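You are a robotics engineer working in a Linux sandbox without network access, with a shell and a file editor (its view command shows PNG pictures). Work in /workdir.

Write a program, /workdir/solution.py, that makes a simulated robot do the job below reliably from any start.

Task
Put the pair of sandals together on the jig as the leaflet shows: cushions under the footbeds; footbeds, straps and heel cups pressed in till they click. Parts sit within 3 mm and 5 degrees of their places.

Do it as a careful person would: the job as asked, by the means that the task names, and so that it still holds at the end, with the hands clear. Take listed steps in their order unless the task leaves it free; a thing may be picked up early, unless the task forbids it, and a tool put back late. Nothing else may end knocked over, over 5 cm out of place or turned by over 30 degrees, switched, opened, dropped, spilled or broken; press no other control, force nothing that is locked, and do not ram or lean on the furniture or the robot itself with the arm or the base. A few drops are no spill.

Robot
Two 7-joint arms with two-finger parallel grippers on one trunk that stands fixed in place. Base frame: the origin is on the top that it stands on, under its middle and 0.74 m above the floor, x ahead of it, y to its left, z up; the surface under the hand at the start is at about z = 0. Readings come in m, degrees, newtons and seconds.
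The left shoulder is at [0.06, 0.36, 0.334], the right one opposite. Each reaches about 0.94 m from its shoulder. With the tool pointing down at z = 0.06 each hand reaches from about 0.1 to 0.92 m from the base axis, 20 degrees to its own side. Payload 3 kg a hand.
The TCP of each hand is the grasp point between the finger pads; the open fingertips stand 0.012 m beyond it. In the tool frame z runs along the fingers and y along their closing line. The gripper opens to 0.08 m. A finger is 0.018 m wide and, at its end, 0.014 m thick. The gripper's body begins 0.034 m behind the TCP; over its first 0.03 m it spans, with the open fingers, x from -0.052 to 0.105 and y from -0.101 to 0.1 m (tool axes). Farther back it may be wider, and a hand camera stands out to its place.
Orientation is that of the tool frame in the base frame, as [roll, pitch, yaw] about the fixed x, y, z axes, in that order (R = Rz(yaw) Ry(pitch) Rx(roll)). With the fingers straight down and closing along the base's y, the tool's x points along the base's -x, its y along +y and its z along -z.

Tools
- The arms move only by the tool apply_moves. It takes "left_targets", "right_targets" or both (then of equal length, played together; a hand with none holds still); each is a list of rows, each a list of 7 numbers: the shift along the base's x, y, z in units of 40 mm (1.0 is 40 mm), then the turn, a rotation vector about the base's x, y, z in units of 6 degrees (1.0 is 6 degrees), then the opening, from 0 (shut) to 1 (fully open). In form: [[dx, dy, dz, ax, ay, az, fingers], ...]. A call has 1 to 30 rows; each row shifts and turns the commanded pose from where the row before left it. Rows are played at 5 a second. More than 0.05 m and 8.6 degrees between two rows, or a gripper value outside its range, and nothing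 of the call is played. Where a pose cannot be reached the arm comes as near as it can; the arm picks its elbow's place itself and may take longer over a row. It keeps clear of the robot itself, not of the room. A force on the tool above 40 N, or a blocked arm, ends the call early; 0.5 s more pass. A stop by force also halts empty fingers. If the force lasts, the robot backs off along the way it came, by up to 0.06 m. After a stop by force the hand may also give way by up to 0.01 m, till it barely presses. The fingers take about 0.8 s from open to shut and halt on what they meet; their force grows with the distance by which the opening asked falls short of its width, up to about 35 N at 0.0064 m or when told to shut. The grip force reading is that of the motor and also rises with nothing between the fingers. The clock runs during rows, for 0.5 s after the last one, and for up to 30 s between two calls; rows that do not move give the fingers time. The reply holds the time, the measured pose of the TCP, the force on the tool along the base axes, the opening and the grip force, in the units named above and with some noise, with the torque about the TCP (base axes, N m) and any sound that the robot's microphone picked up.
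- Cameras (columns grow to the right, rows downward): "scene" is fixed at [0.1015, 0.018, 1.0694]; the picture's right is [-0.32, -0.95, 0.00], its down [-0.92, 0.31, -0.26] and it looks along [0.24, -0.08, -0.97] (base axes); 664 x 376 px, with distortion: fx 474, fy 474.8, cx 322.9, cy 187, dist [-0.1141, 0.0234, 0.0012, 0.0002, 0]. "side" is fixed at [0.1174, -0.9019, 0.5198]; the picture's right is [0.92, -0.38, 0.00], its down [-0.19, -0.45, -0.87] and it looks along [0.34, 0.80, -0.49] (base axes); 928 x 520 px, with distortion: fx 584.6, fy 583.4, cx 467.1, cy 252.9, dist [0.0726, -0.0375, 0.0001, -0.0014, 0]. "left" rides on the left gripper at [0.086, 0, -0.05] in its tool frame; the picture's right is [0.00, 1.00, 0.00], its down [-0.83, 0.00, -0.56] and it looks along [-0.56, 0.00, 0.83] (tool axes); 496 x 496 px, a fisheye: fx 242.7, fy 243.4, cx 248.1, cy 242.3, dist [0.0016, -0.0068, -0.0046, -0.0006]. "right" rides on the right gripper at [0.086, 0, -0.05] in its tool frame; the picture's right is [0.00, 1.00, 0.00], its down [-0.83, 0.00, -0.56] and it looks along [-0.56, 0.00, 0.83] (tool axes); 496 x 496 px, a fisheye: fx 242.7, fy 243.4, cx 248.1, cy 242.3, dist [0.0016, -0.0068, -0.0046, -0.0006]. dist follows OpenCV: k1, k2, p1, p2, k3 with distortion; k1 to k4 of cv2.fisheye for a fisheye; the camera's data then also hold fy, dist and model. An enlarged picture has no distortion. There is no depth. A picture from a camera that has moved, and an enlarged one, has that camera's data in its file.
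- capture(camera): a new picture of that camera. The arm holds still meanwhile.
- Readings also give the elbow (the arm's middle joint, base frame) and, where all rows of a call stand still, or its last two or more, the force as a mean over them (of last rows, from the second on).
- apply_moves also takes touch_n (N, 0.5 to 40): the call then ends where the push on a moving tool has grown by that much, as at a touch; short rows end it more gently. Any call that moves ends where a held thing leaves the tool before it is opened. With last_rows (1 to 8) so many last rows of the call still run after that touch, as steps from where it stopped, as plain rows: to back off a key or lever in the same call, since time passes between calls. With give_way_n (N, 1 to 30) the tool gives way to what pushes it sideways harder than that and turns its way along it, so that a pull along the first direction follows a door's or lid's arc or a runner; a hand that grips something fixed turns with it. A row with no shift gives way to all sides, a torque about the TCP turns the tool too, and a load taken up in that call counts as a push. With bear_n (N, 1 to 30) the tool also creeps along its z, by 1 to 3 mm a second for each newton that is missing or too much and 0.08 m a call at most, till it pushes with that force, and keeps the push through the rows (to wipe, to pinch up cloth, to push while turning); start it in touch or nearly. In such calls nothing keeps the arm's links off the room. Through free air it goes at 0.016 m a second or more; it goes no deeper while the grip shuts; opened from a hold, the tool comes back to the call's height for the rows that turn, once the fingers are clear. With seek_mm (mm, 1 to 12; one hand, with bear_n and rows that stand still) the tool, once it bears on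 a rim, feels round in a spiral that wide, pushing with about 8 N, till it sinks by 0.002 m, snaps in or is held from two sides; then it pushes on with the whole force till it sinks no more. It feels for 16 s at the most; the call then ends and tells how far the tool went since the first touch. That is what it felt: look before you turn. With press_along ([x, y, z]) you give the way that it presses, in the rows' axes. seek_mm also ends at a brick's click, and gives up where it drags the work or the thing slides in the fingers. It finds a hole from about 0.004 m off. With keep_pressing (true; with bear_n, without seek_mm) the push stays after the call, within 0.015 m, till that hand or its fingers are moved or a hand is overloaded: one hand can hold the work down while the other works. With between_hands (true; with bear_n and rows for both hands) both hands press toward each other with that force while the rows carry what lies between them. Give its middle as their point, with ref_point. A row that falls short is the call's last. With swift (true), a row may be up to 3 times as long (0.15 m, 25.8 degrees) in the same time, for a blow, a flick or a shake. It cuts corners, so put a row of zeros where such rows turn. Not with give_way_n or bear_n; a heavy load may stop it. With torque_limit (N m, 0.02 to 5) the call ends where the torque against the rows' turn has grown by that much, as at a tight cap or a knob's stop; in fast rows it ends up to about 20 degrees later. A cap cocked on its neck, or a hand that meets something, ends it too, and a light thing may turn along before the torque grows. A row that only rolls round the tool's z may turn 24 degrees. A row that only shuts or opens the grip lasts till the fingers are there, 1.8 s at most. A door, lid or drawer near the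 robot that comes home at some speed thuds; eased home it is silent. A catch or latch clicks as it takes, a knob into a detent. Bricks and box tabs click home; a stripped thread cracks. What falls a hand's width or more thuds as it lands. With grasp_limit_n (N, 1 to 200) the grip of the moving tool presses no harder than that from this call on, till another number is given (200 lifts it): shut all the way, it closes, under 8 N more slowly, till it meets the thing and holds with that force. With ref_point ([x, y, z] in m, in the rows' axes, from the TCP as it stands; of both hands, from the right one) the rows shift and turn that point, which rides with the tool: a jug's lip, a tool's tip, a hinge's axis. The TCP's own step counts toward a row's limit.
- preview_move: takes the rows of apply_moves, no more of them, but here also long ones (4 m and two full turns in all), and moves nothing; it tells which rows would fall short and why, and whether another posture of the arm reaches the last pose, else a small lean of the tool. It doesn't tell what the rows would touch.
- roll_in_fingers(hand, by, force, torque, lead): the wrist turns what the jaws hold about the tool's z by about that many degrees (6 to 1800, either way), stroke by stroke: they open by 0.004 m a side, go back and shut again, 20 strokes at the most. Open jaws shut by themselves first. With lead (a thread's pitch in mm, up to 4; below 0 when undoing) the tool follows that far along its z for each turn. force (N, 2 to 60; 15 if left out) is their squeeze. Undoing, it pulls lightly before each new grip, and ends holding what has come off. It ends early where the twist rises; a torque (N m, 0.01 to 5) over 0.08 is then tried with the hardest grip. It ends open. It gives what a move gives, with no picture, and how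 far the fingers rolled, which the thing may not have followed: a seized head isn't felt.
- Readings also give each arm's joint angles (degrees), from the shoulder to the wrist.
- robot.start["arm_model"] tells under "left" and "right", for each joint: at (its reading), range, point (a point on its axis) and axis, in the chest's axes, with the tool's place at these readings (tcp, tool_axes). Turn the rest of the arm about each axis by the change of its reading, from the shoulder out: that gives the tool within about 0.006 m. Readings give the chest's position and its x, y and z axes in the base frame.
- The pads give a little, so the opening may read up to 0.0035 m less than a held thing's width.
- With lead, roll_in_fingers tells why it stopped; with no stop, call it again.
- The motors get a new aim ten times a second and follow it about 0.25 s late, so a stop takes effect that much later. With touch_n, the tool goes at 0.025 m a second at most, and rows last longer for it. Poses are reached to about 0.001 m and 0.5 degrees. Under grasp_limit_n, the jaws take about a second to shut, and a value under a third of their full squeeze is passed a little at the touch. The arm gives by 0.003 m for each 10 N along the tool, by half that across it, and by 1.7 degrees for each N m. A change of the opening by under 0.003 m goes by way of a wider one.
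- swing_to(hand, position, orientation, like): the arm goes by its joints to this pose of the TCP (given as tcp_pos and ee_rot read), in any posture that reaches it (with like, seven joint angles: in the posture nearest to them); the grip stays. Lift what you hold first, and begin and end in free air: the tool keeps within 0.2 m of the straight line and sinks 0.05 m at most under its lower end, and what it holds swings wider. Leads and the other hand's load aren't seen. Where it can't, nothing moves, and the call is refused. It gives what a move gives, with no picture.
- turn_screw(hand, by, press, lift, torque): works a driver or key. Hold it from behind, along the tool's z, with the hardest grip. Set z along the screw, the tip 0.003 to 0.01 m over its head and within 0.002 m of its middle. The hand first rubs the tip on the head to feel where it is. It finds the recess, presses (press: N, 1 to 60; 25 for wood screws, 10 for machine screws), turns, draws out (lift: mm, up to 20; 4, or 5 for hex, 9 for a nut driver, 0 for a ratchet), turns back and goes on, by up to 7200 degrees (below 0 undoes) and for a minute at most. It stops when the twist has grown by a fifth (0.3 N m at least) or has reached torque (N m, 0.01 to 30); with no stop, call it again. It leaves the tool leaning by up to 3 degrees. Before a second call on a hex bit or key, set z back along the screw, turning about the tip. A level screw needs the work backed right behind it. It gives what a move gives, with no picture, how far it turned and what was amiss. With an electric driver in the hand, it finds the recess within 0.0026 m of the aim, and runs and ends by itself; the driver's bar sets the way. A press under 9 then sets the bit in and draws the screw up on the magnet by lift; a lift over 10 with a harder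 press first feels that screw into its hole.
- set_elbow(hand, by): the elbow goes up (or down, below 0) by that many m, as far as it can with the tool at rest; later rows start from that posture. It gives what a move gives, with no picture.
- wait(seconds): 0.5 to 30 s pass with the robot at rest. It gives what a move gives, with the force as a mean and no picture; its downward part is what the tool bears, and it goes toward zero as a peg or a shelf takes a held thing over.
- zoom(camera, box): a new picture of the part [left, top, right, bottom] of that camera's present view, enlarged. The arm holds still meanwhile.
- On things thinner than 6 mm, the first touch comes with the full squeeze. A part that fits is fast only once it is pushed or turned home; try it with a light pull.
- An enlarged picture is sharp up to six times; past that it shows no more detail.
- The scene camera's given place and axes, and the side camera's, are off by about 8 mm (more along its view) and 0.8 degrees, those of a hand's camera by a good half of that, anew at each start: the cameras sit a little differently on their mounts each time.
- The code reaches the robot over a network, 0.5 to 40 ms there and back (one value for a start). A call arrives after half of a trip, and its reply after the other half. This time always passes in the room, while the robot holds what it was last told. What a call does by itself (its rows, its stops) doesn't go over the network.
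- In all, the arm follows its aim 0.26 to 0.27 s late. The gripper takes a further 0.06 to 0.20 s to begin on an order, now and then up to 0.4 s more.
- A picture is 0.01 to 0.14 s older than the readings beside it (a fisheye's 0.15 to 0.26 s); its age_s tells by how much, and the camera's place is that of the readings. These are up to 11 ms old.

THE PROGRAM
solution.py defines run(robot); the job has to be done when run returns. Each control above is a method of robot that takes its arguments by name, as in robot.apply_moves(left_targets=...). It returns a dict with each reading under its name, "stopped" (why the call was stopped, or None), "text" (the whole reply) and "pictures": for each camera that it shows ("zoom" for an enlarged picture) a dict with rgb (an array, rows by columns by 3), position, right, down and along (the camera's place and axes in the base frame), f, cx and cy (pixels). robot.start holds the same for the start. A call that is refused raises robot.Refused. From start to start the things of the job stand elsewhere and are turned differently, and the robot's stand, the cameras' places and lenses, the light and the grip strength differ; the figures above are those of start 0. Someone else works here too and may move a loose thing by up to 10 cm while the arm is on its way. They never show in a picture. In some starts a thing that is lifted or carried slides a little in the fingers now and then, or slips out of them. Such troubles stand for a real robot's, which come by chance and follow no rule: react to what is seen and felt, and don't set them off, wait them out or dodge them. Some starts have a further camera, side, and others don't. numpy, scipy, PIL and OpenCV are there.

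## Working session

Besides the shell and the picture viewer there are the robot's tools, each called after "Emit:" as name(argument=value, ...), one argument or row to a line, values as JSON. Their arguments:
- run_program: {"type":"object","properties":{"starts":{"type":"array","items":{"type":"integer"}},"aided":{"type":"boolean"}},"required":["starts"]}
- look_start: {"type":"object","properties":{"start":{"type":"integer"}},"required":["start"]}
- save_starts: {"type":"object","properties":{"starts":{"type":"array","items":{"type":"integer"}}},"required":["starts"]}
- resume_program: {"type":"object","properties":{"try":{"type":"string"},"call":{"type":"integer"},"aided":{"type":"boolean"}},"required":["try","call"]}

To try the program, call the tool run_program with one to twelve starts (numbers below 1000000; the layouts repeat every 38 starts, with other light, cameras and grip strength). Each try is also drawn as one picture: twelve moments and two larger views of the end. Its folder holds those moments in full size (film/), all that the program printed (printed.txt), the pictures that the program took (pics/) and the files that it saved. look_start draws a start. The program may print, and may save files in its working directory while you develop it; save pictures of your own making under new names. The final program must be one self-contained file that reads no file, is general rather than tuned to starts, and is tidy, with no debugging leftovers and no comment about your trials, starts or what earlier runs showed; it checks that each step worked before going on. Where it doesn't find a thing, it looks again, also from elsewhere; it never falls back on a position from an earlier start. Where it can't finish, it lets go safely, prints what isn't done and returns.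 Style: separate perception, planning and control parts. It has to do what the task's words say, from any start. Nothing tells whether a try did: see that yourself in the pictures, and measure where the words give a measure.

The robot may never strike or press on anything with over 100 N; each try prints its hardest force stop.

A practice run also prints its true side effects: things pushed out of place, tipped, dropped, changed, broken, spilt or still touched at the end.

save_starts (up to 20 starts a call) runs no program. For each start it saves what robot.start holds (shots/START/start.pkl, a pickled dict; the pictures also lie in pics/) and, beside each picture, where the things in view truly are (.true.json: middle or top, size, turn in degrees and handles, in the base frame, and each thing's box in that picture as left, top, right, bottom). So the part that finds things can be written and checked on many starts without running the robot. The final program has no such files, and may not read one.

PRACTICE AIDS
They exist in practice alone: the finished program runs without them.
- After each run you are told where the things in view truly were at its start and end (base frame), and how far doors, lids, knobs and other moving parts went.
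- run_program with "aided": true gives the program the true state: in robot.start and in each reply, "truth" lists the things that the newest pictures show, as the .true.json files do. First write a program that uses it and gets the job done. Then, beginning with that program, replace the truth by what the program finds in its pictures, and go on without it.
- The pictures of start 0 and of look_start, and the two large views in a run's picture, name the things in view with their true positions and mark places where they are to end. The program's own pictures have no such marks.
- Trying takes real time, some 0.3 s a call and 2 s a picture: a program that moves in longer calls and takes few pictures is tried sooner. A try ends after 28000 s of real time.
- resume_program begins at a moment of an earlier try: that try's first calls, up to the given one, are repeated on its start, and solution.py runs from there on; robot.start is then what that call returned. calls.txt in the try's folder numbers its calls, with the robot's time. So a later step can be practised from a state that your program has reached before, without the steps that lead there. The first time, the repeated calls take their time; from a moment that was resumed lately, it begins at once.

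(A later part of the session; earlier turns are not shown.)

Emit:
run_program(
  starts=[5,16,25,27,36,11],
  aided=true,
)

```text
start 5: the program ran to its end; ended at 62 s after 96 calls; force stops 0; side effects: none; picture: runs/018_start5/film.png
truly, at the start (base frame, m): sandal jig middle [0.335, -0.49, 0.016], turned -90.0 degrees; left sandal sole middle [0.271, -0.318, 0.014], turned -3.0 degrees; heel cushion middle [0.2, -0.23, 0.005], turned -15.0 degrees; ball cushion middle [0.466, -0.114, 0.005], turned 155.0 degrees; right sandal sole middle [0.078, -0.539, 0.014], turned -7.0 degrees; heel cushion middle [0.047, -0.764, 0.005], turned -123.0 degrees; ball cushion middle [0.192, -0.746, 0.005], turned 92.0 degrees; left footbed middle [0.343, -0.214, 0.004], turned -2.0 degrees; toe strap middle [0.533, -0.269, 0.022], turned 18.0 degrees; instep strap middle [0.466, -0.311, 0.028], turned -73.0 degrees; ankle strap middle [0.486, -0.455, 0.032], turned -12.0 degrees; heel cup middle [0.554, -0.177, 0.026], turned 134.0 degrees; right footbed middle [0.323, -0.804, 0.004], turned 9.0 degrees; toe strap middle [0.469, -0.805, 0.022], turned 170.0 degrees; instep strap middle [0.61, -0.827, 0.028], turned 20.0 degrees; ankle strap middle [0.48, -0.657, 0.032], turned 13.0 degrees
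truly, at the end (base frame, m): sandal jig middle [0.335, -0.49, 0.016], turned -90.0 degrees; left sandal sole middle [0.271, -0.318, 0.014], turned -3.0 degrees; heel cushion middle [0.2, -0.23, 0.005], turned -15.0 degrees; ball cushion middle [0.466, -0.114, 0.005], turned 155.0 degrees; right sandal sole middle [0.078, -0.539, 0.014], turned -7.0 degrees; heel cushion middle [0.047, -0.764, 0.005], turned -123.0 degrees; ball cushion middle [0.192, -0.746, 0.005], turned 92.0 degrees; left footbed middle [0.343, -0.214, 0.004], turned -2.0 degrees; toe strap middle [0.533, -0.269, 0.022], turned 18.0 degrees; instep strap middle [0.466, -0.311, 0.028], turned -73.0 degrees; ankle strap middle [0.486, -0.455, 0.032], turned -12.0 degrees; heel cup middle [0.554, -0.177, 0.026], turned 134.0 degrees; right footbed middle [0.323, -0.804, 0.004], turned 9.0 degrees; toe strap middle [0.469, -0.805, 0.022], turned 170.0 degrees; instep strap middle [0.61, -0.827, 0.028], turned 20.0 degrees; ankle strap middle [0.48, -0.657, 0.032], turned 13.0 degrees
no posture left [ 0.33251848 -0.49143271  0.22198526]
no posture left [ 0.33643271 -0.49248152  0.22198526]
no posture left [ 0.33748152 -0.48856729  0.22198526]
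no posture left [ 0.33356729 -0.48751848  0.22198526]
0.8444828987121582 4.880393743515015

start 16: the program ran to its end; ended at 85 s after 95 calls; force stops 0; side effects: none; picture: runs/018_start16/film.png
truly, at the start (base frame, m): sandal jig middle [0.335, -0.19, 0.016], turned -90.0 degrees; left sandal sole middle [0.136, 0.123, 0.014], turned -105.0 degrees; heel cushion middle [0.584, 0.126, 0.005], turned 69.0 degrees; ball cushion middle [0.453, -0.017, 0.005], turned -52.0 degrees; right sandal sole middle [0.34, -0.368, 0.014], turned -3.0 degrees; heel cushion middle [0.309, -0.577, 0.005], turned -138.0 degrees; ball cushion middle [0.439, -0.548, 0.005], turned 32.0 degrees; left footbed middle [0.325, 0.072, 0.004], turned 9.0 degrees; toe strap middle [0.254, -0.036, 0.022], turned -52.0 degrees; instep strap middle [0.466, 0.065, 0.028], turned 135.0 degrees; ankle strap middle [0.488, -0.135, 0.032], turned 10.0 degrees; heel cup middle [0.539, 0.188, 0.026], turned 112.0 degrees; right footbed middle [0.306, -0.467, 0.004], turned 4.0 degrees; toe strap middle [0.461, -0.462, 0.022], turned 77.0 degrees; instep strap middle [0.482, -0.347, 0.028], turned -4.0 degrees; ankle strap middle [0.485, -0.257, 0.032], turned 3.0 degrees
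truly, at the end (base frame, m): sandal jig middle [0.335, -0.19, 0.016], turned -90.0 degrees; left sandal sole middle [0.136, 0.123, 0.014], turned -105.0 degrees; heel cushion middle [0.584, 0.126, 0.005], turned 69.0 degrees; ball cushion middle [0.453, -0.017, 0.005], turned -52.0 degrees; right sandal sole middle [0.34, -0.368, 0.014], turned -3.0 degrees; heel cushion middle [0.309, -0.577, 0.005], turned -138.0 degrees; ball cushion middle [0.439, -0.548, 0.005], turned 32.0 degrees; left footbed middle [0.325, 0.072, 0.004], turned 9.0 degrees; toe strap middle [0.254, -0.036, 0.022], turned -52.0 degrees; instep strap middle [0.466, 0.065, 0.028], turned 135.0 degrees; ankle strap middle [0.488, -0.135, 0.032], turned 10.0 degrees; heel cup middle [0.539, 0.188, 0.026], turned 112.0 degrees; right footbed middle [0.306, -0.467, 0.004], turned 4.0 degrees; toe strap middle [0.461, -0.462, 0.022], turned 77.0 degrees; instep strap middle [0.482, -0.347, 0.028], turned -4.0 degrees; ankle strap middle [0.485, -0.257, 0.032], turned 3.0 degrees
0.9829697608947754 4.832615375518799

start 25: the program ran to its end; ended at 70 s after 88 calls; force stops 0; side effects: none; picture: runs/018_start25/film.png
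truly, at the start (base frame, m): sandal jig middle [0.285, -0.24, 0.016], turned -90.0 degrees; left sandal sole middle [0.282, -0.063, 0.014], turned -2.0 degrees; heel cushion middle [0.53, 0.117, 0.005], turned -82.0 degrees; ball cushion middle [0.025, -0.097, 0.005], turned 151.0 degrees; right sandal sole middle [0.245, -0.418, 0.014], turned -2.0 degrees; heel cushion middle [0.033, -0.47, 0.005], turned -114.0 degrees; ball cushion middle [0.525, -0.541, 0.005], turned 165.0 degrees; left footbed middle [0.293, 0.075, 0.004], turned -13.0 degrees; toe strap middle [0.07, 0.162, 0.022], turned -179.0 degrees; instep strap middle [0.117, -0.033, 0.028], turned 114.0 degrees; ankle strap middle [0.446, -0.187, 0.032], turned 0.0 degrees; heel cup middle [0.53, 0.042, 0.026], turned -164.0 degrees; right footbed middle [0.28, -0.52, 0.004], turned 4.0 degrees; toe strap middle [0.087, -0.53, 0.022], turned 177.0 degrees; instep strap middle [0.411, -0.395, 0.028], turned -166.0 degrees; ankle strap middle [0.441, -0.275, 0.032], turned -16.0 degrees
truly, at the end (base frame, m): sandal jig middle [0.285, -0.24, 0.016], turned -90.0 degrees; left sandal sole middle [0.282, -0.063, 0.014], turned -2.0 degrees; heel cushion middle [0.53, 0.117, 0.005], turned -82.0 degrees; ball cushion middle [0.025, -0.097, 0.005], turned 151.0 degrees; right sandal sole middle [0.245, -0.418, 0.014], turned -2.0 degrees; heel cushion middle [0.033, -0.47, 0.005], turned -114.0 degrees; ball cushion middle [0.525, -0.541, 0.005], turned 165.0 degrees; left footbed middle [0.293, 0.075, 0.004], turned -13.0 degrees; toe strap middle [0.07, 0.162, 0.022], turned -179.0 degrees; instep strap middle [0.117, -0.033, 0.028], turned 114.0 degrees; ankle strap middle [0.446, -0.187,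 0.032], turned 0.0 degrees; heel cup middle [0.53, 0.042, 0.026], turned -164.0 degrees; right footbed middle [0.28, -0.52, 0.004], turned 4.0 degrees; toe strap middle [0.087, -0.53, 0.022], turned 177.0 degrees; instep strap middle [0.411, -0.395, 0.028], turned -166.0 degrees; ankle strap middle [0.441, -0.275, 0.032], turned -16.0 degrees
no posture right [ 0.28251848 -0.24143271  0.22198526]
no posture right [ 0.28643271 -0.24248152  0.22198526]
no posture right [ 0.28356729 -0.23751848  0.22198526]
1.0263237953186035 5.163074493408203

start 27: the program ran to its end; ended at 83 s after 95 calls; force stops 0; side effects: none; picture: runs/018_start27/film.png
truly, at the start (base frame, m): sandal jig middle [0.335, 0.01, 0.016], turned -90.0 degrees; left sandal sole middle [0.322, 0.189, 0.014], turned 2.0 degrees; heel cushion middle [0.167, 0.13, 0.005], turned 159.0 degrees; ball cushion middle [0.493, 0.377, 0.005], turned -152.0 degrees; right sandal sole middle [0.336, -0.167, 0.014], turned -4.0 degrees; heel cushion middle [0.398, -0.348, 0.005], turned 101.0 degrees; ball cushion middle [0.191, -0.18, 0.005], turned -24.0 degrees; left footbed middle [0.325, 0.282, 0.004], turned 0.0 degrees; toe strap middle [0.474, 0.264, 0.022], turned -65.0 degrees; instep strap middle [0.569, 0.308, 0.028], turned -43.0 degrees; ankle strap middle [0.457, 0.172, 0.032], turned 19.0 degrees; heel cup middle [0.354, 0.378, 0.026], turned 19.0 degrees; right footbed middle [0.334, -0.264, 0.004], turned -1.0 degrees; toe strap middle [0.489, -0.314, 0.022], turned 0.0 degrees; instep strap middle [0.124, -0.235, 0.008], turned 64.0 degrees; ankle strap middle [0.497, -0.128, 0.032], turned -15.0 degrees
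truly, at the end (base frame, m): sandal jig middle [0.335, 0.01, 0.016], turned -90.0 degrees; left sandal sole middle [0.322, 0.189, 0.014], turned 2.0 degrees; heel cushion middle [0.167, 0.13, 0.005], turned 159.0 degrees; ball cushion middle [0.493, 0.377, 0.005], turned -152.0 degrees; right sandal sole middle [0.336, -0.167, 0.014], turned -4.0 degrees; heel cushion middle [0.398, -0.348, 0.005], turned 101.0 degrees; ball cushion middle [0.191, -0.18, 0.005], turned -24.0 degrees; left footbed middle [0.325, 0.282, 0.004], turned 0.0 degrees; toe strap middle [0.474, 0.264, 0.022], turned -65.0 degrees; instep strap middle [0.569, 0.308, 0.028], turned -43.0 degrees; ankle strap middle [0.457, 0.172, 0.032], turned 19.0 degrees; heel cup middle [0.354, 0.378, 0.026], turned 19.0 degrees; right footbed middle [0.334, -0.264, 0.004], turned -1.0 degrees; toe strap middle [0.489, -0.314, 0.022], turned 0.0 degrees; instep strap middle [0.124, -0.235, 0.008], turned 64.0 degrees; ankle strap middle [0.497, -0.128, 0.032], turned -15.0 degrees
0.7771234512329102 3.6469311714172363

start 36: the program ran to its end; ended at 65 s after 86 calls; force stops 0; side effects: none; picture: runs/018_start36/film.png
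truly, at the start (base frame, m): sandal jig middle [0.27, -0.391, 0.016], turned -1.0 degrees; left sandal sole middle [0.339, -0.21, 0.014], turned 2.0 degrees; heel cushion middle [0.094, -0.206, 0.005], turned -82.0 degrees; ball cushion middle [0.159, -0.049, 0.005], turned -106.0 degrees; right sandal sole middle [0.325, -0.568, 0.014], turned 0.0 degrees; heel cushion middle [0.498, -0.723, 0.005], turned 54.0 degrees; ball cushion middle [0.59, -0.649, 0.005], turned -172.0 degrees; left footbed middle [0.326, -0.118, 0.004], turned 0.0 degrees; toe strap middle [0.53, -0.012, 0.022], turned -96.0 degrees; instep strap middle [0.475, -0.113, 0.028], turned 55.0 degrees; ankle strap middle [0.494, -0.318, 0.032], turned -38.0 degrees; heel cup middle [0.432, -0.316, 0.026], turned -163.0 degrees; right footbed middle [0.136, -0.675, 0.004], turned 14.0 degrees; toe strap middle [0.473, -0.613, 0.022], turned 120.0 degrees; instep strap middle [0.18, -0.551, 0.028], turned 113.0 degrees; ankle strap middle [0.441, -0.479, 0.032], turned 26.0 degrees
truly, at the end (base frame, m): sandal jig middle [0.27, -0.391, 0.016], turned -1.0 degrees; left sandal sole middle [0.339, -0.21, 0.014], turned 2.0 degrees; heel cushion middle [0.094, -0.206, 0.005], turned -82.0 degrees; ball cushion middle [0.159, -0.049, 0.005], turned -106.0 degrees; right sandal sole middle [0.325, -0.568, 0.014], turned 0.0 degrees; heel cushion middle [0.498, -0.723, 0.005], turned 54.0 degrees; ball cushion middle [0.59, -0.649, 0.005], turned -172.0 degrees; left footbed middle [0.326, -0.118, 0.004], turned 0.0 degrees; toe strap middle [0.53, -0.012, 0.022], turned -96.0 degrees; instep strap middle [0.475, -0.113, 0.028], turned 55.0 degrees; ankle strap middle [0.494, -0.318, 0.032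], turned -38.0 degrees; heel cup middle [0.432, -0.316, 0.026], turned -163.0 degrees; right footbed middle [0.136, -0.675, 0.004], turned 14.0 degrees; toe strap middle [0.473, -0.613, 0.022], turned 120.0 degrees; instep strap middle [0.18, -0.551, 0.028], turned 113.0 degrees; ankle strap middle [0.441, -0.479, 0.032], turned 26.0 degrees
no posture right [ 0.26751848 -0.39243271  0.22198526]
no posture right [ 0.27143271 -0.39348152  0.22198526]
no posture right [ 0.27248152 -0.38956729  0.22198526]
no posture right [ 0.26856729 -0.38851848  0.22198526]
1.4212768077850342 4.902182579040527

start 11: the program ran to its end; ended at 90 s after 108 calls; force stops 0; side effects: none; picture: runs/018_start11/film.png
truly, at the start (base frame, m): sandal jig middle [0.335, -0.14, 0.016], turned -90.0 degrees; left sandal sole middle [0.313, 0.03, 0.014], turned 1.0 degrees; heel cushion middle [0.31, 0.235, 0.005], turned 11.0 degrees; ball cushion middle [0.432, 0.254, 0.005], turned 76.0 degrees; right sandal sole middle [0.352, -0.315, 0.014], turned 4.0 degrees; heel cushion middle [0.57, -0.496, 0.005], turned 147.0 degrees; ball cushion middle [0.323, -0.517, 0.005], turned 136.0 degrees; left footbed middle [0.267, 0.148, 0.004], turned -8.0 degrees; toe strap middle [0.504, 0.166, 0.022], turned 101.0 degrees; instep strap middle [0.454, 0.083, 0.028], turned -12.0 degrees; ankle strap middle [0.495, -0.014, 0.032], turned -5.0 degrees; heel cup middle [0.414, 0.172, 0.026], turned 31.0 degrees; right footbed middle [0.328, -0.43, 0.004], turned 2.0 degrees; toe strap middle [0.129, -0.157, 0.022], turned 5.0 degrees; instep strap middle [0.588, -0.413, 0.028], turned -16.0 degrees; ankle strap middle [0.492, -0.136, 0.032], turned 27.0 degrees
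truly, at the end (base frame, m): sandal jig middle [0.335, -0.14, 0.016], turned -90.0 degrees; left sandal sole middle [0.313, 0.03, 0.014], turned 1.0 degrees; heel cushion middle [0.31, 0.235, 0.005], turned 11.0 degrees; ball cushion middle [0.432, 0.254, 0.005], turned 76.0 degrees; right sandal sole middle [0.352, -0.315, 0.014], turned 4.0 degrees; heel cushion middle [0.57, -0.496, 0.005], turned 147.0 degrees; ball cushion middle [0.323, -0.517, 0.005], turned 136.0 degrees; left footbed middle [0.267, 0.148, 0.004], turned -8.0 degrees; toe strap middle [0.504, 0.166, 0.022], turned 101.0 degrees; instep strap middle [0.454, 0.083, 0.028], turned -12.0 degrees; ankle strap middle [0.495, -0.014, 0.032], turned -5.0 degrees; heel cup middle [0.414, 0.172, 0.026], turned 31.0 degrees; right footbed middle [0.328, -0.43, 0.004], turned 2.0 degrees; toe strap middle [0.129, -0.157, 0.022], turned 5.0 degrees; instep strap middle [0.588, -0.413, 0.028], turned -16.0 degrees; ankle strap middle [0.492, -0.136, 0.032], turned 27.0 degrees
1.0076508522033691 4.973188638687134
```

```bash
cd /workdir; ls runs; du -sh runs; df -h . | tail -1
```

```text
003_start0
004_start0
005_start0
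006_start0
007_start0
008_start0
009_start0
010_start0
011_start0
012_start0
013_start0
014_start0
015_start0
016_start0
017_start0
018_start11
018_start16
018_start25
018_start27
018_start36
018_start5
539M	runs
/dev/vda        252G  2.2G   80G   3% /
```

```bash
cd /workdir; ls; ls dev dev/src; cat dev/src/00_base.py
```

```text
dev
pics
runs
shots
solution.py
start0
dev:
ba.py
cal0.pkl
collect.py
exp1.py
exp2.py
geo.py
kin0.py
lib0.py
mont.py
outl.pkl
outl.py
plotlay.py
src
truth.py

dev/src:
00_base.py
10_parts.py
40_kin.py
"""Puts a pair of sandals together on their jig, in the order of the leaflet.

The file has these parts: geometry, the models of the parts, perception (pictures to poses and obstacles),
planning (grasps, postures and ways), control (the robot's calls) and the job that ties them together.
Lengths are in metres, angles in radians and poses are 4 x 4 matrices in the base frame, unless said otherwise.
"""
from collections import namedtuple
from functools import cached_property
from itertools import product

import cv2
import numpy as np
from scipy.interpolate import CubicSpline
from scipy.sparse.csgraph import dijkstra
from scipy.spatial import cKDTree
from scipy.spatial.transform import Rotation

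MM = 0.001
DEG = np.pi / 180
HANDS = ("left", "right")

# ======================================================================================================================
# Geometry
# ======================================================================================================================


def turn(axis, angle):
    """Rotation matrices about the x (0), y (1) or z (2) axis, one for each angle."""
    angle = np.asarray(angle, float)
    i, j = (axis + 1) % 3, (axis + 2) % 3
    matrix = np.zeros(angle.shape + (3, 3))
    matrix[..., axis, axis] = 1
    matrix[..., i, i] = matrix[..., j, j] = np.cos(angle)
    matrix[..., j, i] = np.sin(angle)
    matrix[..., i, j] = -np.sin(angle)
    return matrix


def frame(position=(0, 0, 0), rotation=np.eye(3)):
    pose = np.eye(4)
    pose[:3, :3], pose[:3, 3] = rotation, position
    return pose


def inverse(pose):
    return frame(-pose[:3, :3].T @ pose[:3, 3], pose[:3, :3].T)


def carry(pose, points):
    """Points given in the frame of a pose, as seen from outside it."""
    return np.asarray(points) @ pose[:3, :3].T + pose[:3, 3]


def raised(pose, height):
    return frame((0, 0, height)) @ pose


def nudge(step):
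    """The small motion that is given as a shift followed by a rotation vector."""
    return frame(step[:3], Rotation.from_rotvec(step[3:]).as_matrix())


def difference(start, end):
    """The shift and the rotation vector, in base axes, that take one pose to another."""
    return end[:3, 3] - start[:3, 3], Rotation.from_matrix(end[:3, :3] @ start[:3, :3].T).as_rotvec()


def length(vectors):
    return np.linalg.norm(vectors, axis=-1)


def unit(vectors):
    return vectors / np.maximum(length(vectors), 1e-12)[..., None]


def dot(a, b):
    return np.einsum("...i,...i->...", a, b)


def lean(pose):
    """The angle between a pose's z axis and straight up."""
    return np.arccos(np.clip(pose[2, 2], -1, 1))


def lattice(*axes):
    return np.stack(np.meshgrid(*axes, indexing="ij"), -1).reshape(-1, len(axes))


def thinned(points, spacing):
    return points[np.unique(np.floor(points / spacing), axis=0, return_index=True)[1]]


def box_skin(low, high, spacing):
    points = lattice(*[np.linspace(a, b, int((b - a) / spacing) + 2) for a, b in zip(low, high)])
    return points[(np.isclose(points, low) | np.isclose(points, high)).any(1)]


# ======================================================================================================================
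# Model of the hand, in the tool frame
# ======================================================================================================================

DOWN = np.diag([-1.0, 1.0, -1.0])
WIDEST = 80 * MM
CAMERA_MOUNT = frame((0.0863, 0, -0.0508), turn(2, 90 * DEG) @ turn(0, -34.2 * DEG))
PALM_BOXES = MM * np.array([
    [(-21, -101, -50), (21, 101, -34)],
    [(-31, -103, -108), (31, 103, -50)],
    [(-53, -19, -82), (-30, 19, -44)],
    [(74, -20, -84), (110, 20, -48)],
    [(30, -14, -115), (80, 14, -62)],
    [(-90, -45, -160), (45, 45, -108)],
])
FINGER_BOXES = MM * np.array([
    [(-9, 0, -5), (9, 15, 12.5)],
    [(-10, 1, -14), (10, 21, -5)],
    [(-11, 2, -34), (11, 27, -14)],
])
PALM_SKIN = np.concatenate([box_skin(low, high, 8 * MM) for low, high in PALM_BOXES])
FINGER_SKIN = np.concatenate([box_skin(low, high, 3.5 * MM) for low, high in FINGER_BOXES])


def finger_skin(opening):
    one = FINGER_SKIN + (0, opening / 2, 0)
    return np.concatenate([one, one * (1, -1, 1)])


def hand_boxes(opening):
    one = FINGER_BOXES + (0, opening / 2, 0)
    return np.concatenate([PALM_BOXES, one, np.sort(one * (1, -1, 1), axis=1)])
```

```bash
cd /workdir; cat dev/src/10_parts.py
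```

```text
# ======================================================================================================================
# Models of the parts, in mm: x points to the toes and z up from the surface that a part stands on
# ======================================================================================================================

RIGHT_SOLE = [
    (-96.9, 0), (-92.6, -15.9), (-80.4, -27.1), (-64.5, -31.9), (-47.8, -32.2), (-31.1, -31.1), (-14.4, -31.7),
    (2.1, -34.5), (18.5, -37.7), (35.1, -39.8), (51.8, -39.1), (67.6, -34.1), (80.9, -24), (91, -10.7), (96.8, 4.8),
    (94.3, 21.1), (83.3, 33.4), (67.6, 38.9), (50.9, 40.1), (34.2, 39.4), (17.6, 37.7), (1.2, 34.3), (-14.8, 29.7),
    (-23, 28.6), (-31.3, 29.5), (-47.7, 32.5), (-64.4, 32.1), (-80.2, 27), (-92.5, 15.9)]
RIGHT_FOOTBED = [
    (-86.6, 0), (-83.6, -10.7), (-75.1, -18), (-64.4, -21.2), (-53.2, -22.5), (-41.9, -22.3), (-30.7, -21.6),
    (-19.4, -21.8), (-8.2, -22.9), (3, -23.6), (8.7, -23.8), (14, -25.6), (19, -28), (24.5, -29.1), (35.7, -30.3),
    (47, -30.1), (58, -27.7), (67.8, -22.3), (76, -14.5), (82.5, -5.4), (86.6, 5.1), (85.6, 16.2), (78.8, 24.9),
    (68.4, 29.2), (57.3, 30.8), (46, 30.8), (34.8, 30.3), (23.6, 29.3), (18.1, 27.9), (13.2, 25.2), (7.8, 23.8),
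    (2.1, 23.7), (-8.8, 21.5), (-19.9, 19.4), (-31.1, 20.1), (-42.2, 22.3), (-53.4, 23), (-64.6, 21.5), (-75.2, 17.9),
    (-83.7, 10.7)]
STUDS = (-20, 73)
POCKETS = ((-58, 14.7), (40, 18.7))
SIDE_SLOTS = ((42, 34, 17.4), (0, 26.5, 17.4), (-40, 25.5, 17.4), (-69, 24.5, 11.4))
RIGHT_PINS = ((-91, -25.5), (-91, 25.5), (75.1, -35.3), (89.7, 34.6))
JIG_TOP, SOLE_TOP, TAB_DEPTH = 21, 20, 11.5
SOLE_AHEAD, SOLE_ASIDE = 8, 56
SIDES = {"left": -1, "right": 1}
TINTED, PLAIN, DRAWN = range(3)


def smooth_outline(points, side):
    """A closed curve through the points of a right part's outline, mirrored for a left one."""
    points = np.array(points + points[:1])
    run = np.r_[0, np.cumsum(length(np.diff(points, axis=0)))]
    curve = CubicSpline(run, points, bc_type="periodic")(np.linspace(0, run[-1], 170, endpoint=False))
    return (curve * (1, side))[::side]


def arc(x, y, half_width, half_height, angles):
    return np.c_[x + half_width * np.cos(angles), y + half_height * np.sin(angles)]


def circle(x, y, radius):
    return arc(x, y, radius, radius, np.linspace(0, 2 * np.pi, int(14 + 1.5 * radius), endpoint=False))


def rectangle(x, y, width, height):
    return (x, y) + np.array([(-1, -1), (1, -1), (1, 1), (-1, 1)]) * (width / 2, height / 2)


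class Shape:
    """A body made of prisms: samples of its edges, points on its skin and the space that it fills.

    An edge sample holds a point, the edge's direction, the normals of the two faces that meet there and a style:
    TINTED where the body has its own colour, PLAIN where it has not, DRAWN for a dark line on a face.
    """
    PIXELS_PER_MM = 4

    def __init__(self, spacing=2.5):
        self.spacing = spacing
        self.edges, self.styles, self.faces, self.prisms = np.zeros((0, 4, 3)), np.zeros(0, int), [], []

    def _walk(self, outline):
        """Points along an anticlockwise outline, with its direction and outward normal there."""
        corners = np.c_[outline, np.zeros(len(outline))]
        sides = np.roll(corners, -1, 0) - corners
        counts = np.maximum(1, np.round(length(sides) / self.spacing)).astype(int)
        shares = np.concatenate([(np.arange(count) + 0.5) / count for count in counts])[:, None]
        along = unit(sides).repeat(counts, 0)
        return corners.repeat(counts, 0) + shares * sides.repeat(counts, 0), along, np.cross(along, (0, 0, 1))

    def _add_edges(self, points, along, normal_a, normal_b, style, order=(0, 1, 2)):
        samples = np.stack(np.broadcast_arrays(points * MM, along, normal_a, normal_b), 1)
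        self.edges = np.concatenate([self.edges, samples[..., order]])
        self.styles = np.r_[self.styles, [style] * len(samples)]

    def prism(self, outline, low, high, style=TINTED, slope=0, order=(0, 1, 2), ends=(-1, 1), sides=True):
        """Adds an outline drawn out from low to high + slope * x; order tells which of its axes are the body's."""
        points, along, outward = self._walk(outline)
        up = np.array([0, 0, 1.0])
        if -1 in ends:
            self._add_edges(points + low * up, along, -up, outward, style, order)
        if 1 in ends:
            self._add_edges(points + (high + slope * points[:, :1]) * up, unit(along + slope * along[:, :1] * up),
                            unit(np.array([-slope, 0, 1])), outward, style, order)
        normals = np.cross(unit(np.c_[np.roll(outline, -1, 0) - outline, np.zeros(len(outline))]), up)
        for index, (x, y) in enumerate(outline if sides else ()):
            column = lattice([x], [y], np.arange(low + self.spacing / 2, high + slope * x - 0.5, self.spacing))
            self._add_edges(column, up, normals[index - 1], normals[index], style, order)
        corner = outline.min(0) - 1
        pixels = np.round((outline - corner) * self.PIXELS_PER_MM).astype(np.int32)
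        mask = cv2.fillPoly(np.zeros(pixels.max(0) + 2, np.uint8), [np.flip(pixels, 1).copy()], 1) > 0
        self.prisms.append((mask, corner, low, high, slope, np.argsort(order)))
        inside = corner + 3 * np.argwhere(mask[::3 * self.PIXELS_PER_MM, ::3 * self.PIXELS_PER_MM])
        for height in (low + 0 * inside[:, 0], high + slope * inside[:, 0]):
            self.faces.append(np.c_[inside, height][:, order] * MM)
        return self

    def hole(self, outline, height):
        points, along, outward = self._walk(outline)
        self._add_edges(points + (0, 0, height), along, (0, 0, 1), -outward, PLAIN)

    def line(self, outline, height):
        points, along, _ = self._walk(outline)
        self._add_edges(points + (0, 0, height), along, (0, 0, 1), (0, 0, 1), DRAWN)

    @cached_property
    def skin(self):
        return np.concatenate([self.edges[:, 0]] + self.faces)

    @cached_property
    def sparse_skin(self):
        return thinned(self.skin, 3 * self.spacing * MM)

    @cached_property
    def bounds(self):
        return np.array([self.skin.min(0), self.skin.max(0)])

    @cached_property
    def middle(self):
        return self.bounds.mean(0)

    @cached_property
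    def radius(self):
        return length(self.skin - self.middle).max()

    def contains(self, points):
        near = ((points > self.bounds[0]) & (points < self.bounds[1])).all(-1)
        inside = np.zeros(near.sum(), bool)
        for mask, corner, low, high, slope, order in self.prisms:
            local = points[near][:, order] / MM
            i, j = np.clip(np.round((local[:, :2] - corner) * self.PIXELS_PER_MM), 0, np.subtract(mask.shape, 1)).T
            between = (local[:, 2] > low) & (local[:, 2] < high + slope * local[:, 0])
            inside |= mask[i.astype(int), j.astype(int)] & between
        near[near] = inside
        return near


def jig_shape():
    shape = Shape(4).prism(rectangle(0, 0, 236, 220), 0, JIG_TOP)
    for side in SIDES.values():
        origin = np.array([SOLE_AHEAD, -side * SOLE_ASIDE])
        shape.line(origin + smooth_outline(RIGHT_SOLE, side), JIG_TOP)
        for x, y in origin + np.multiply(RIGHT_PINS, (1, side)):
            shape.prism(circle(x, y, 2.7)[::2], JIG_TOP, JIG_TOP + 11, PLAIN, ends=(1,), sides=False)
    return shape


def sole_shape(side):
    shape = Shape(3).prism(smooth_outline(RIGHT_SOLE, side), 0, SOLE_TOP)
    for x in STUDS:
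        shape.prism(circle(x, 0, 2.8)[::2], SOLE_TOP, SOLE_TOP + 8, PLAIN, ends=(1,), sides=False)
    for x, radius in POCKETS:
        shape.hole(circle(x, 0, radius), SOLE_TOP)
    for (x, y, size), sign in product(SIDE_SLOTS, (1, -1)):
        shape.hole(rectangle(x, sign * y, size, 4.4), SOLE_TOP)
    shape.hole(rectangle(-90.5, 0, 4.4, 15.4), SOLE_TOP)
    return shape


def footbed_shape(side):
    shape = Shape(3).prism(smooth_outline(RIGHT_FOOTBED, side), 0, 8)
    for x in STUDS:
        shape.hole(circle(x, 0, 4.8), 8)
    return shape


def strap_shape(span, height):
    half, angles = span / 2, np.linspace(0, np.pi, 33)
    outer, inner = arc(0, 24, half, height - 24, angles), arc(0, 24, half - 3, height - 27, angles[::-1])
    band = np.vstack([outer, (-half, 13), (3 - half, 13), inner, (half - 3, 13), (half, 13)])
    shape = Shape().prism(band, -8, 8, order=(2, 0, 1))
    for sign in (1, -1):
        shape.prism(rectangle(sign * (half - 1.5), 6.5, 3, 13), -8, 8, PLAIN, order=(2, 0, 1))
    return shape


def cup_shape():
    angles = np.linspace(np.pi / 2, 3 * np.pi / 2, 29)
    wall = np.vstack([(0, 26), arc(-3, 0, 26, 26, angles), (0, -26), (0, -23), arc(-3, 0, 23, 23, angles[::-1]), (0, 23)])
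    shape = Shape().prism(wall, 12, 35.5, slope=-15.5 / 29)
    for tab in (rectangle(-6, 24.5, 10, 3), rectangle(-6, -24.5, 10, 3), rectangle(-27.5, 0, 3, 14)):
        shape.prism(tab, 0, 12, PLAIN, ends=(-1,))
    return shape
```

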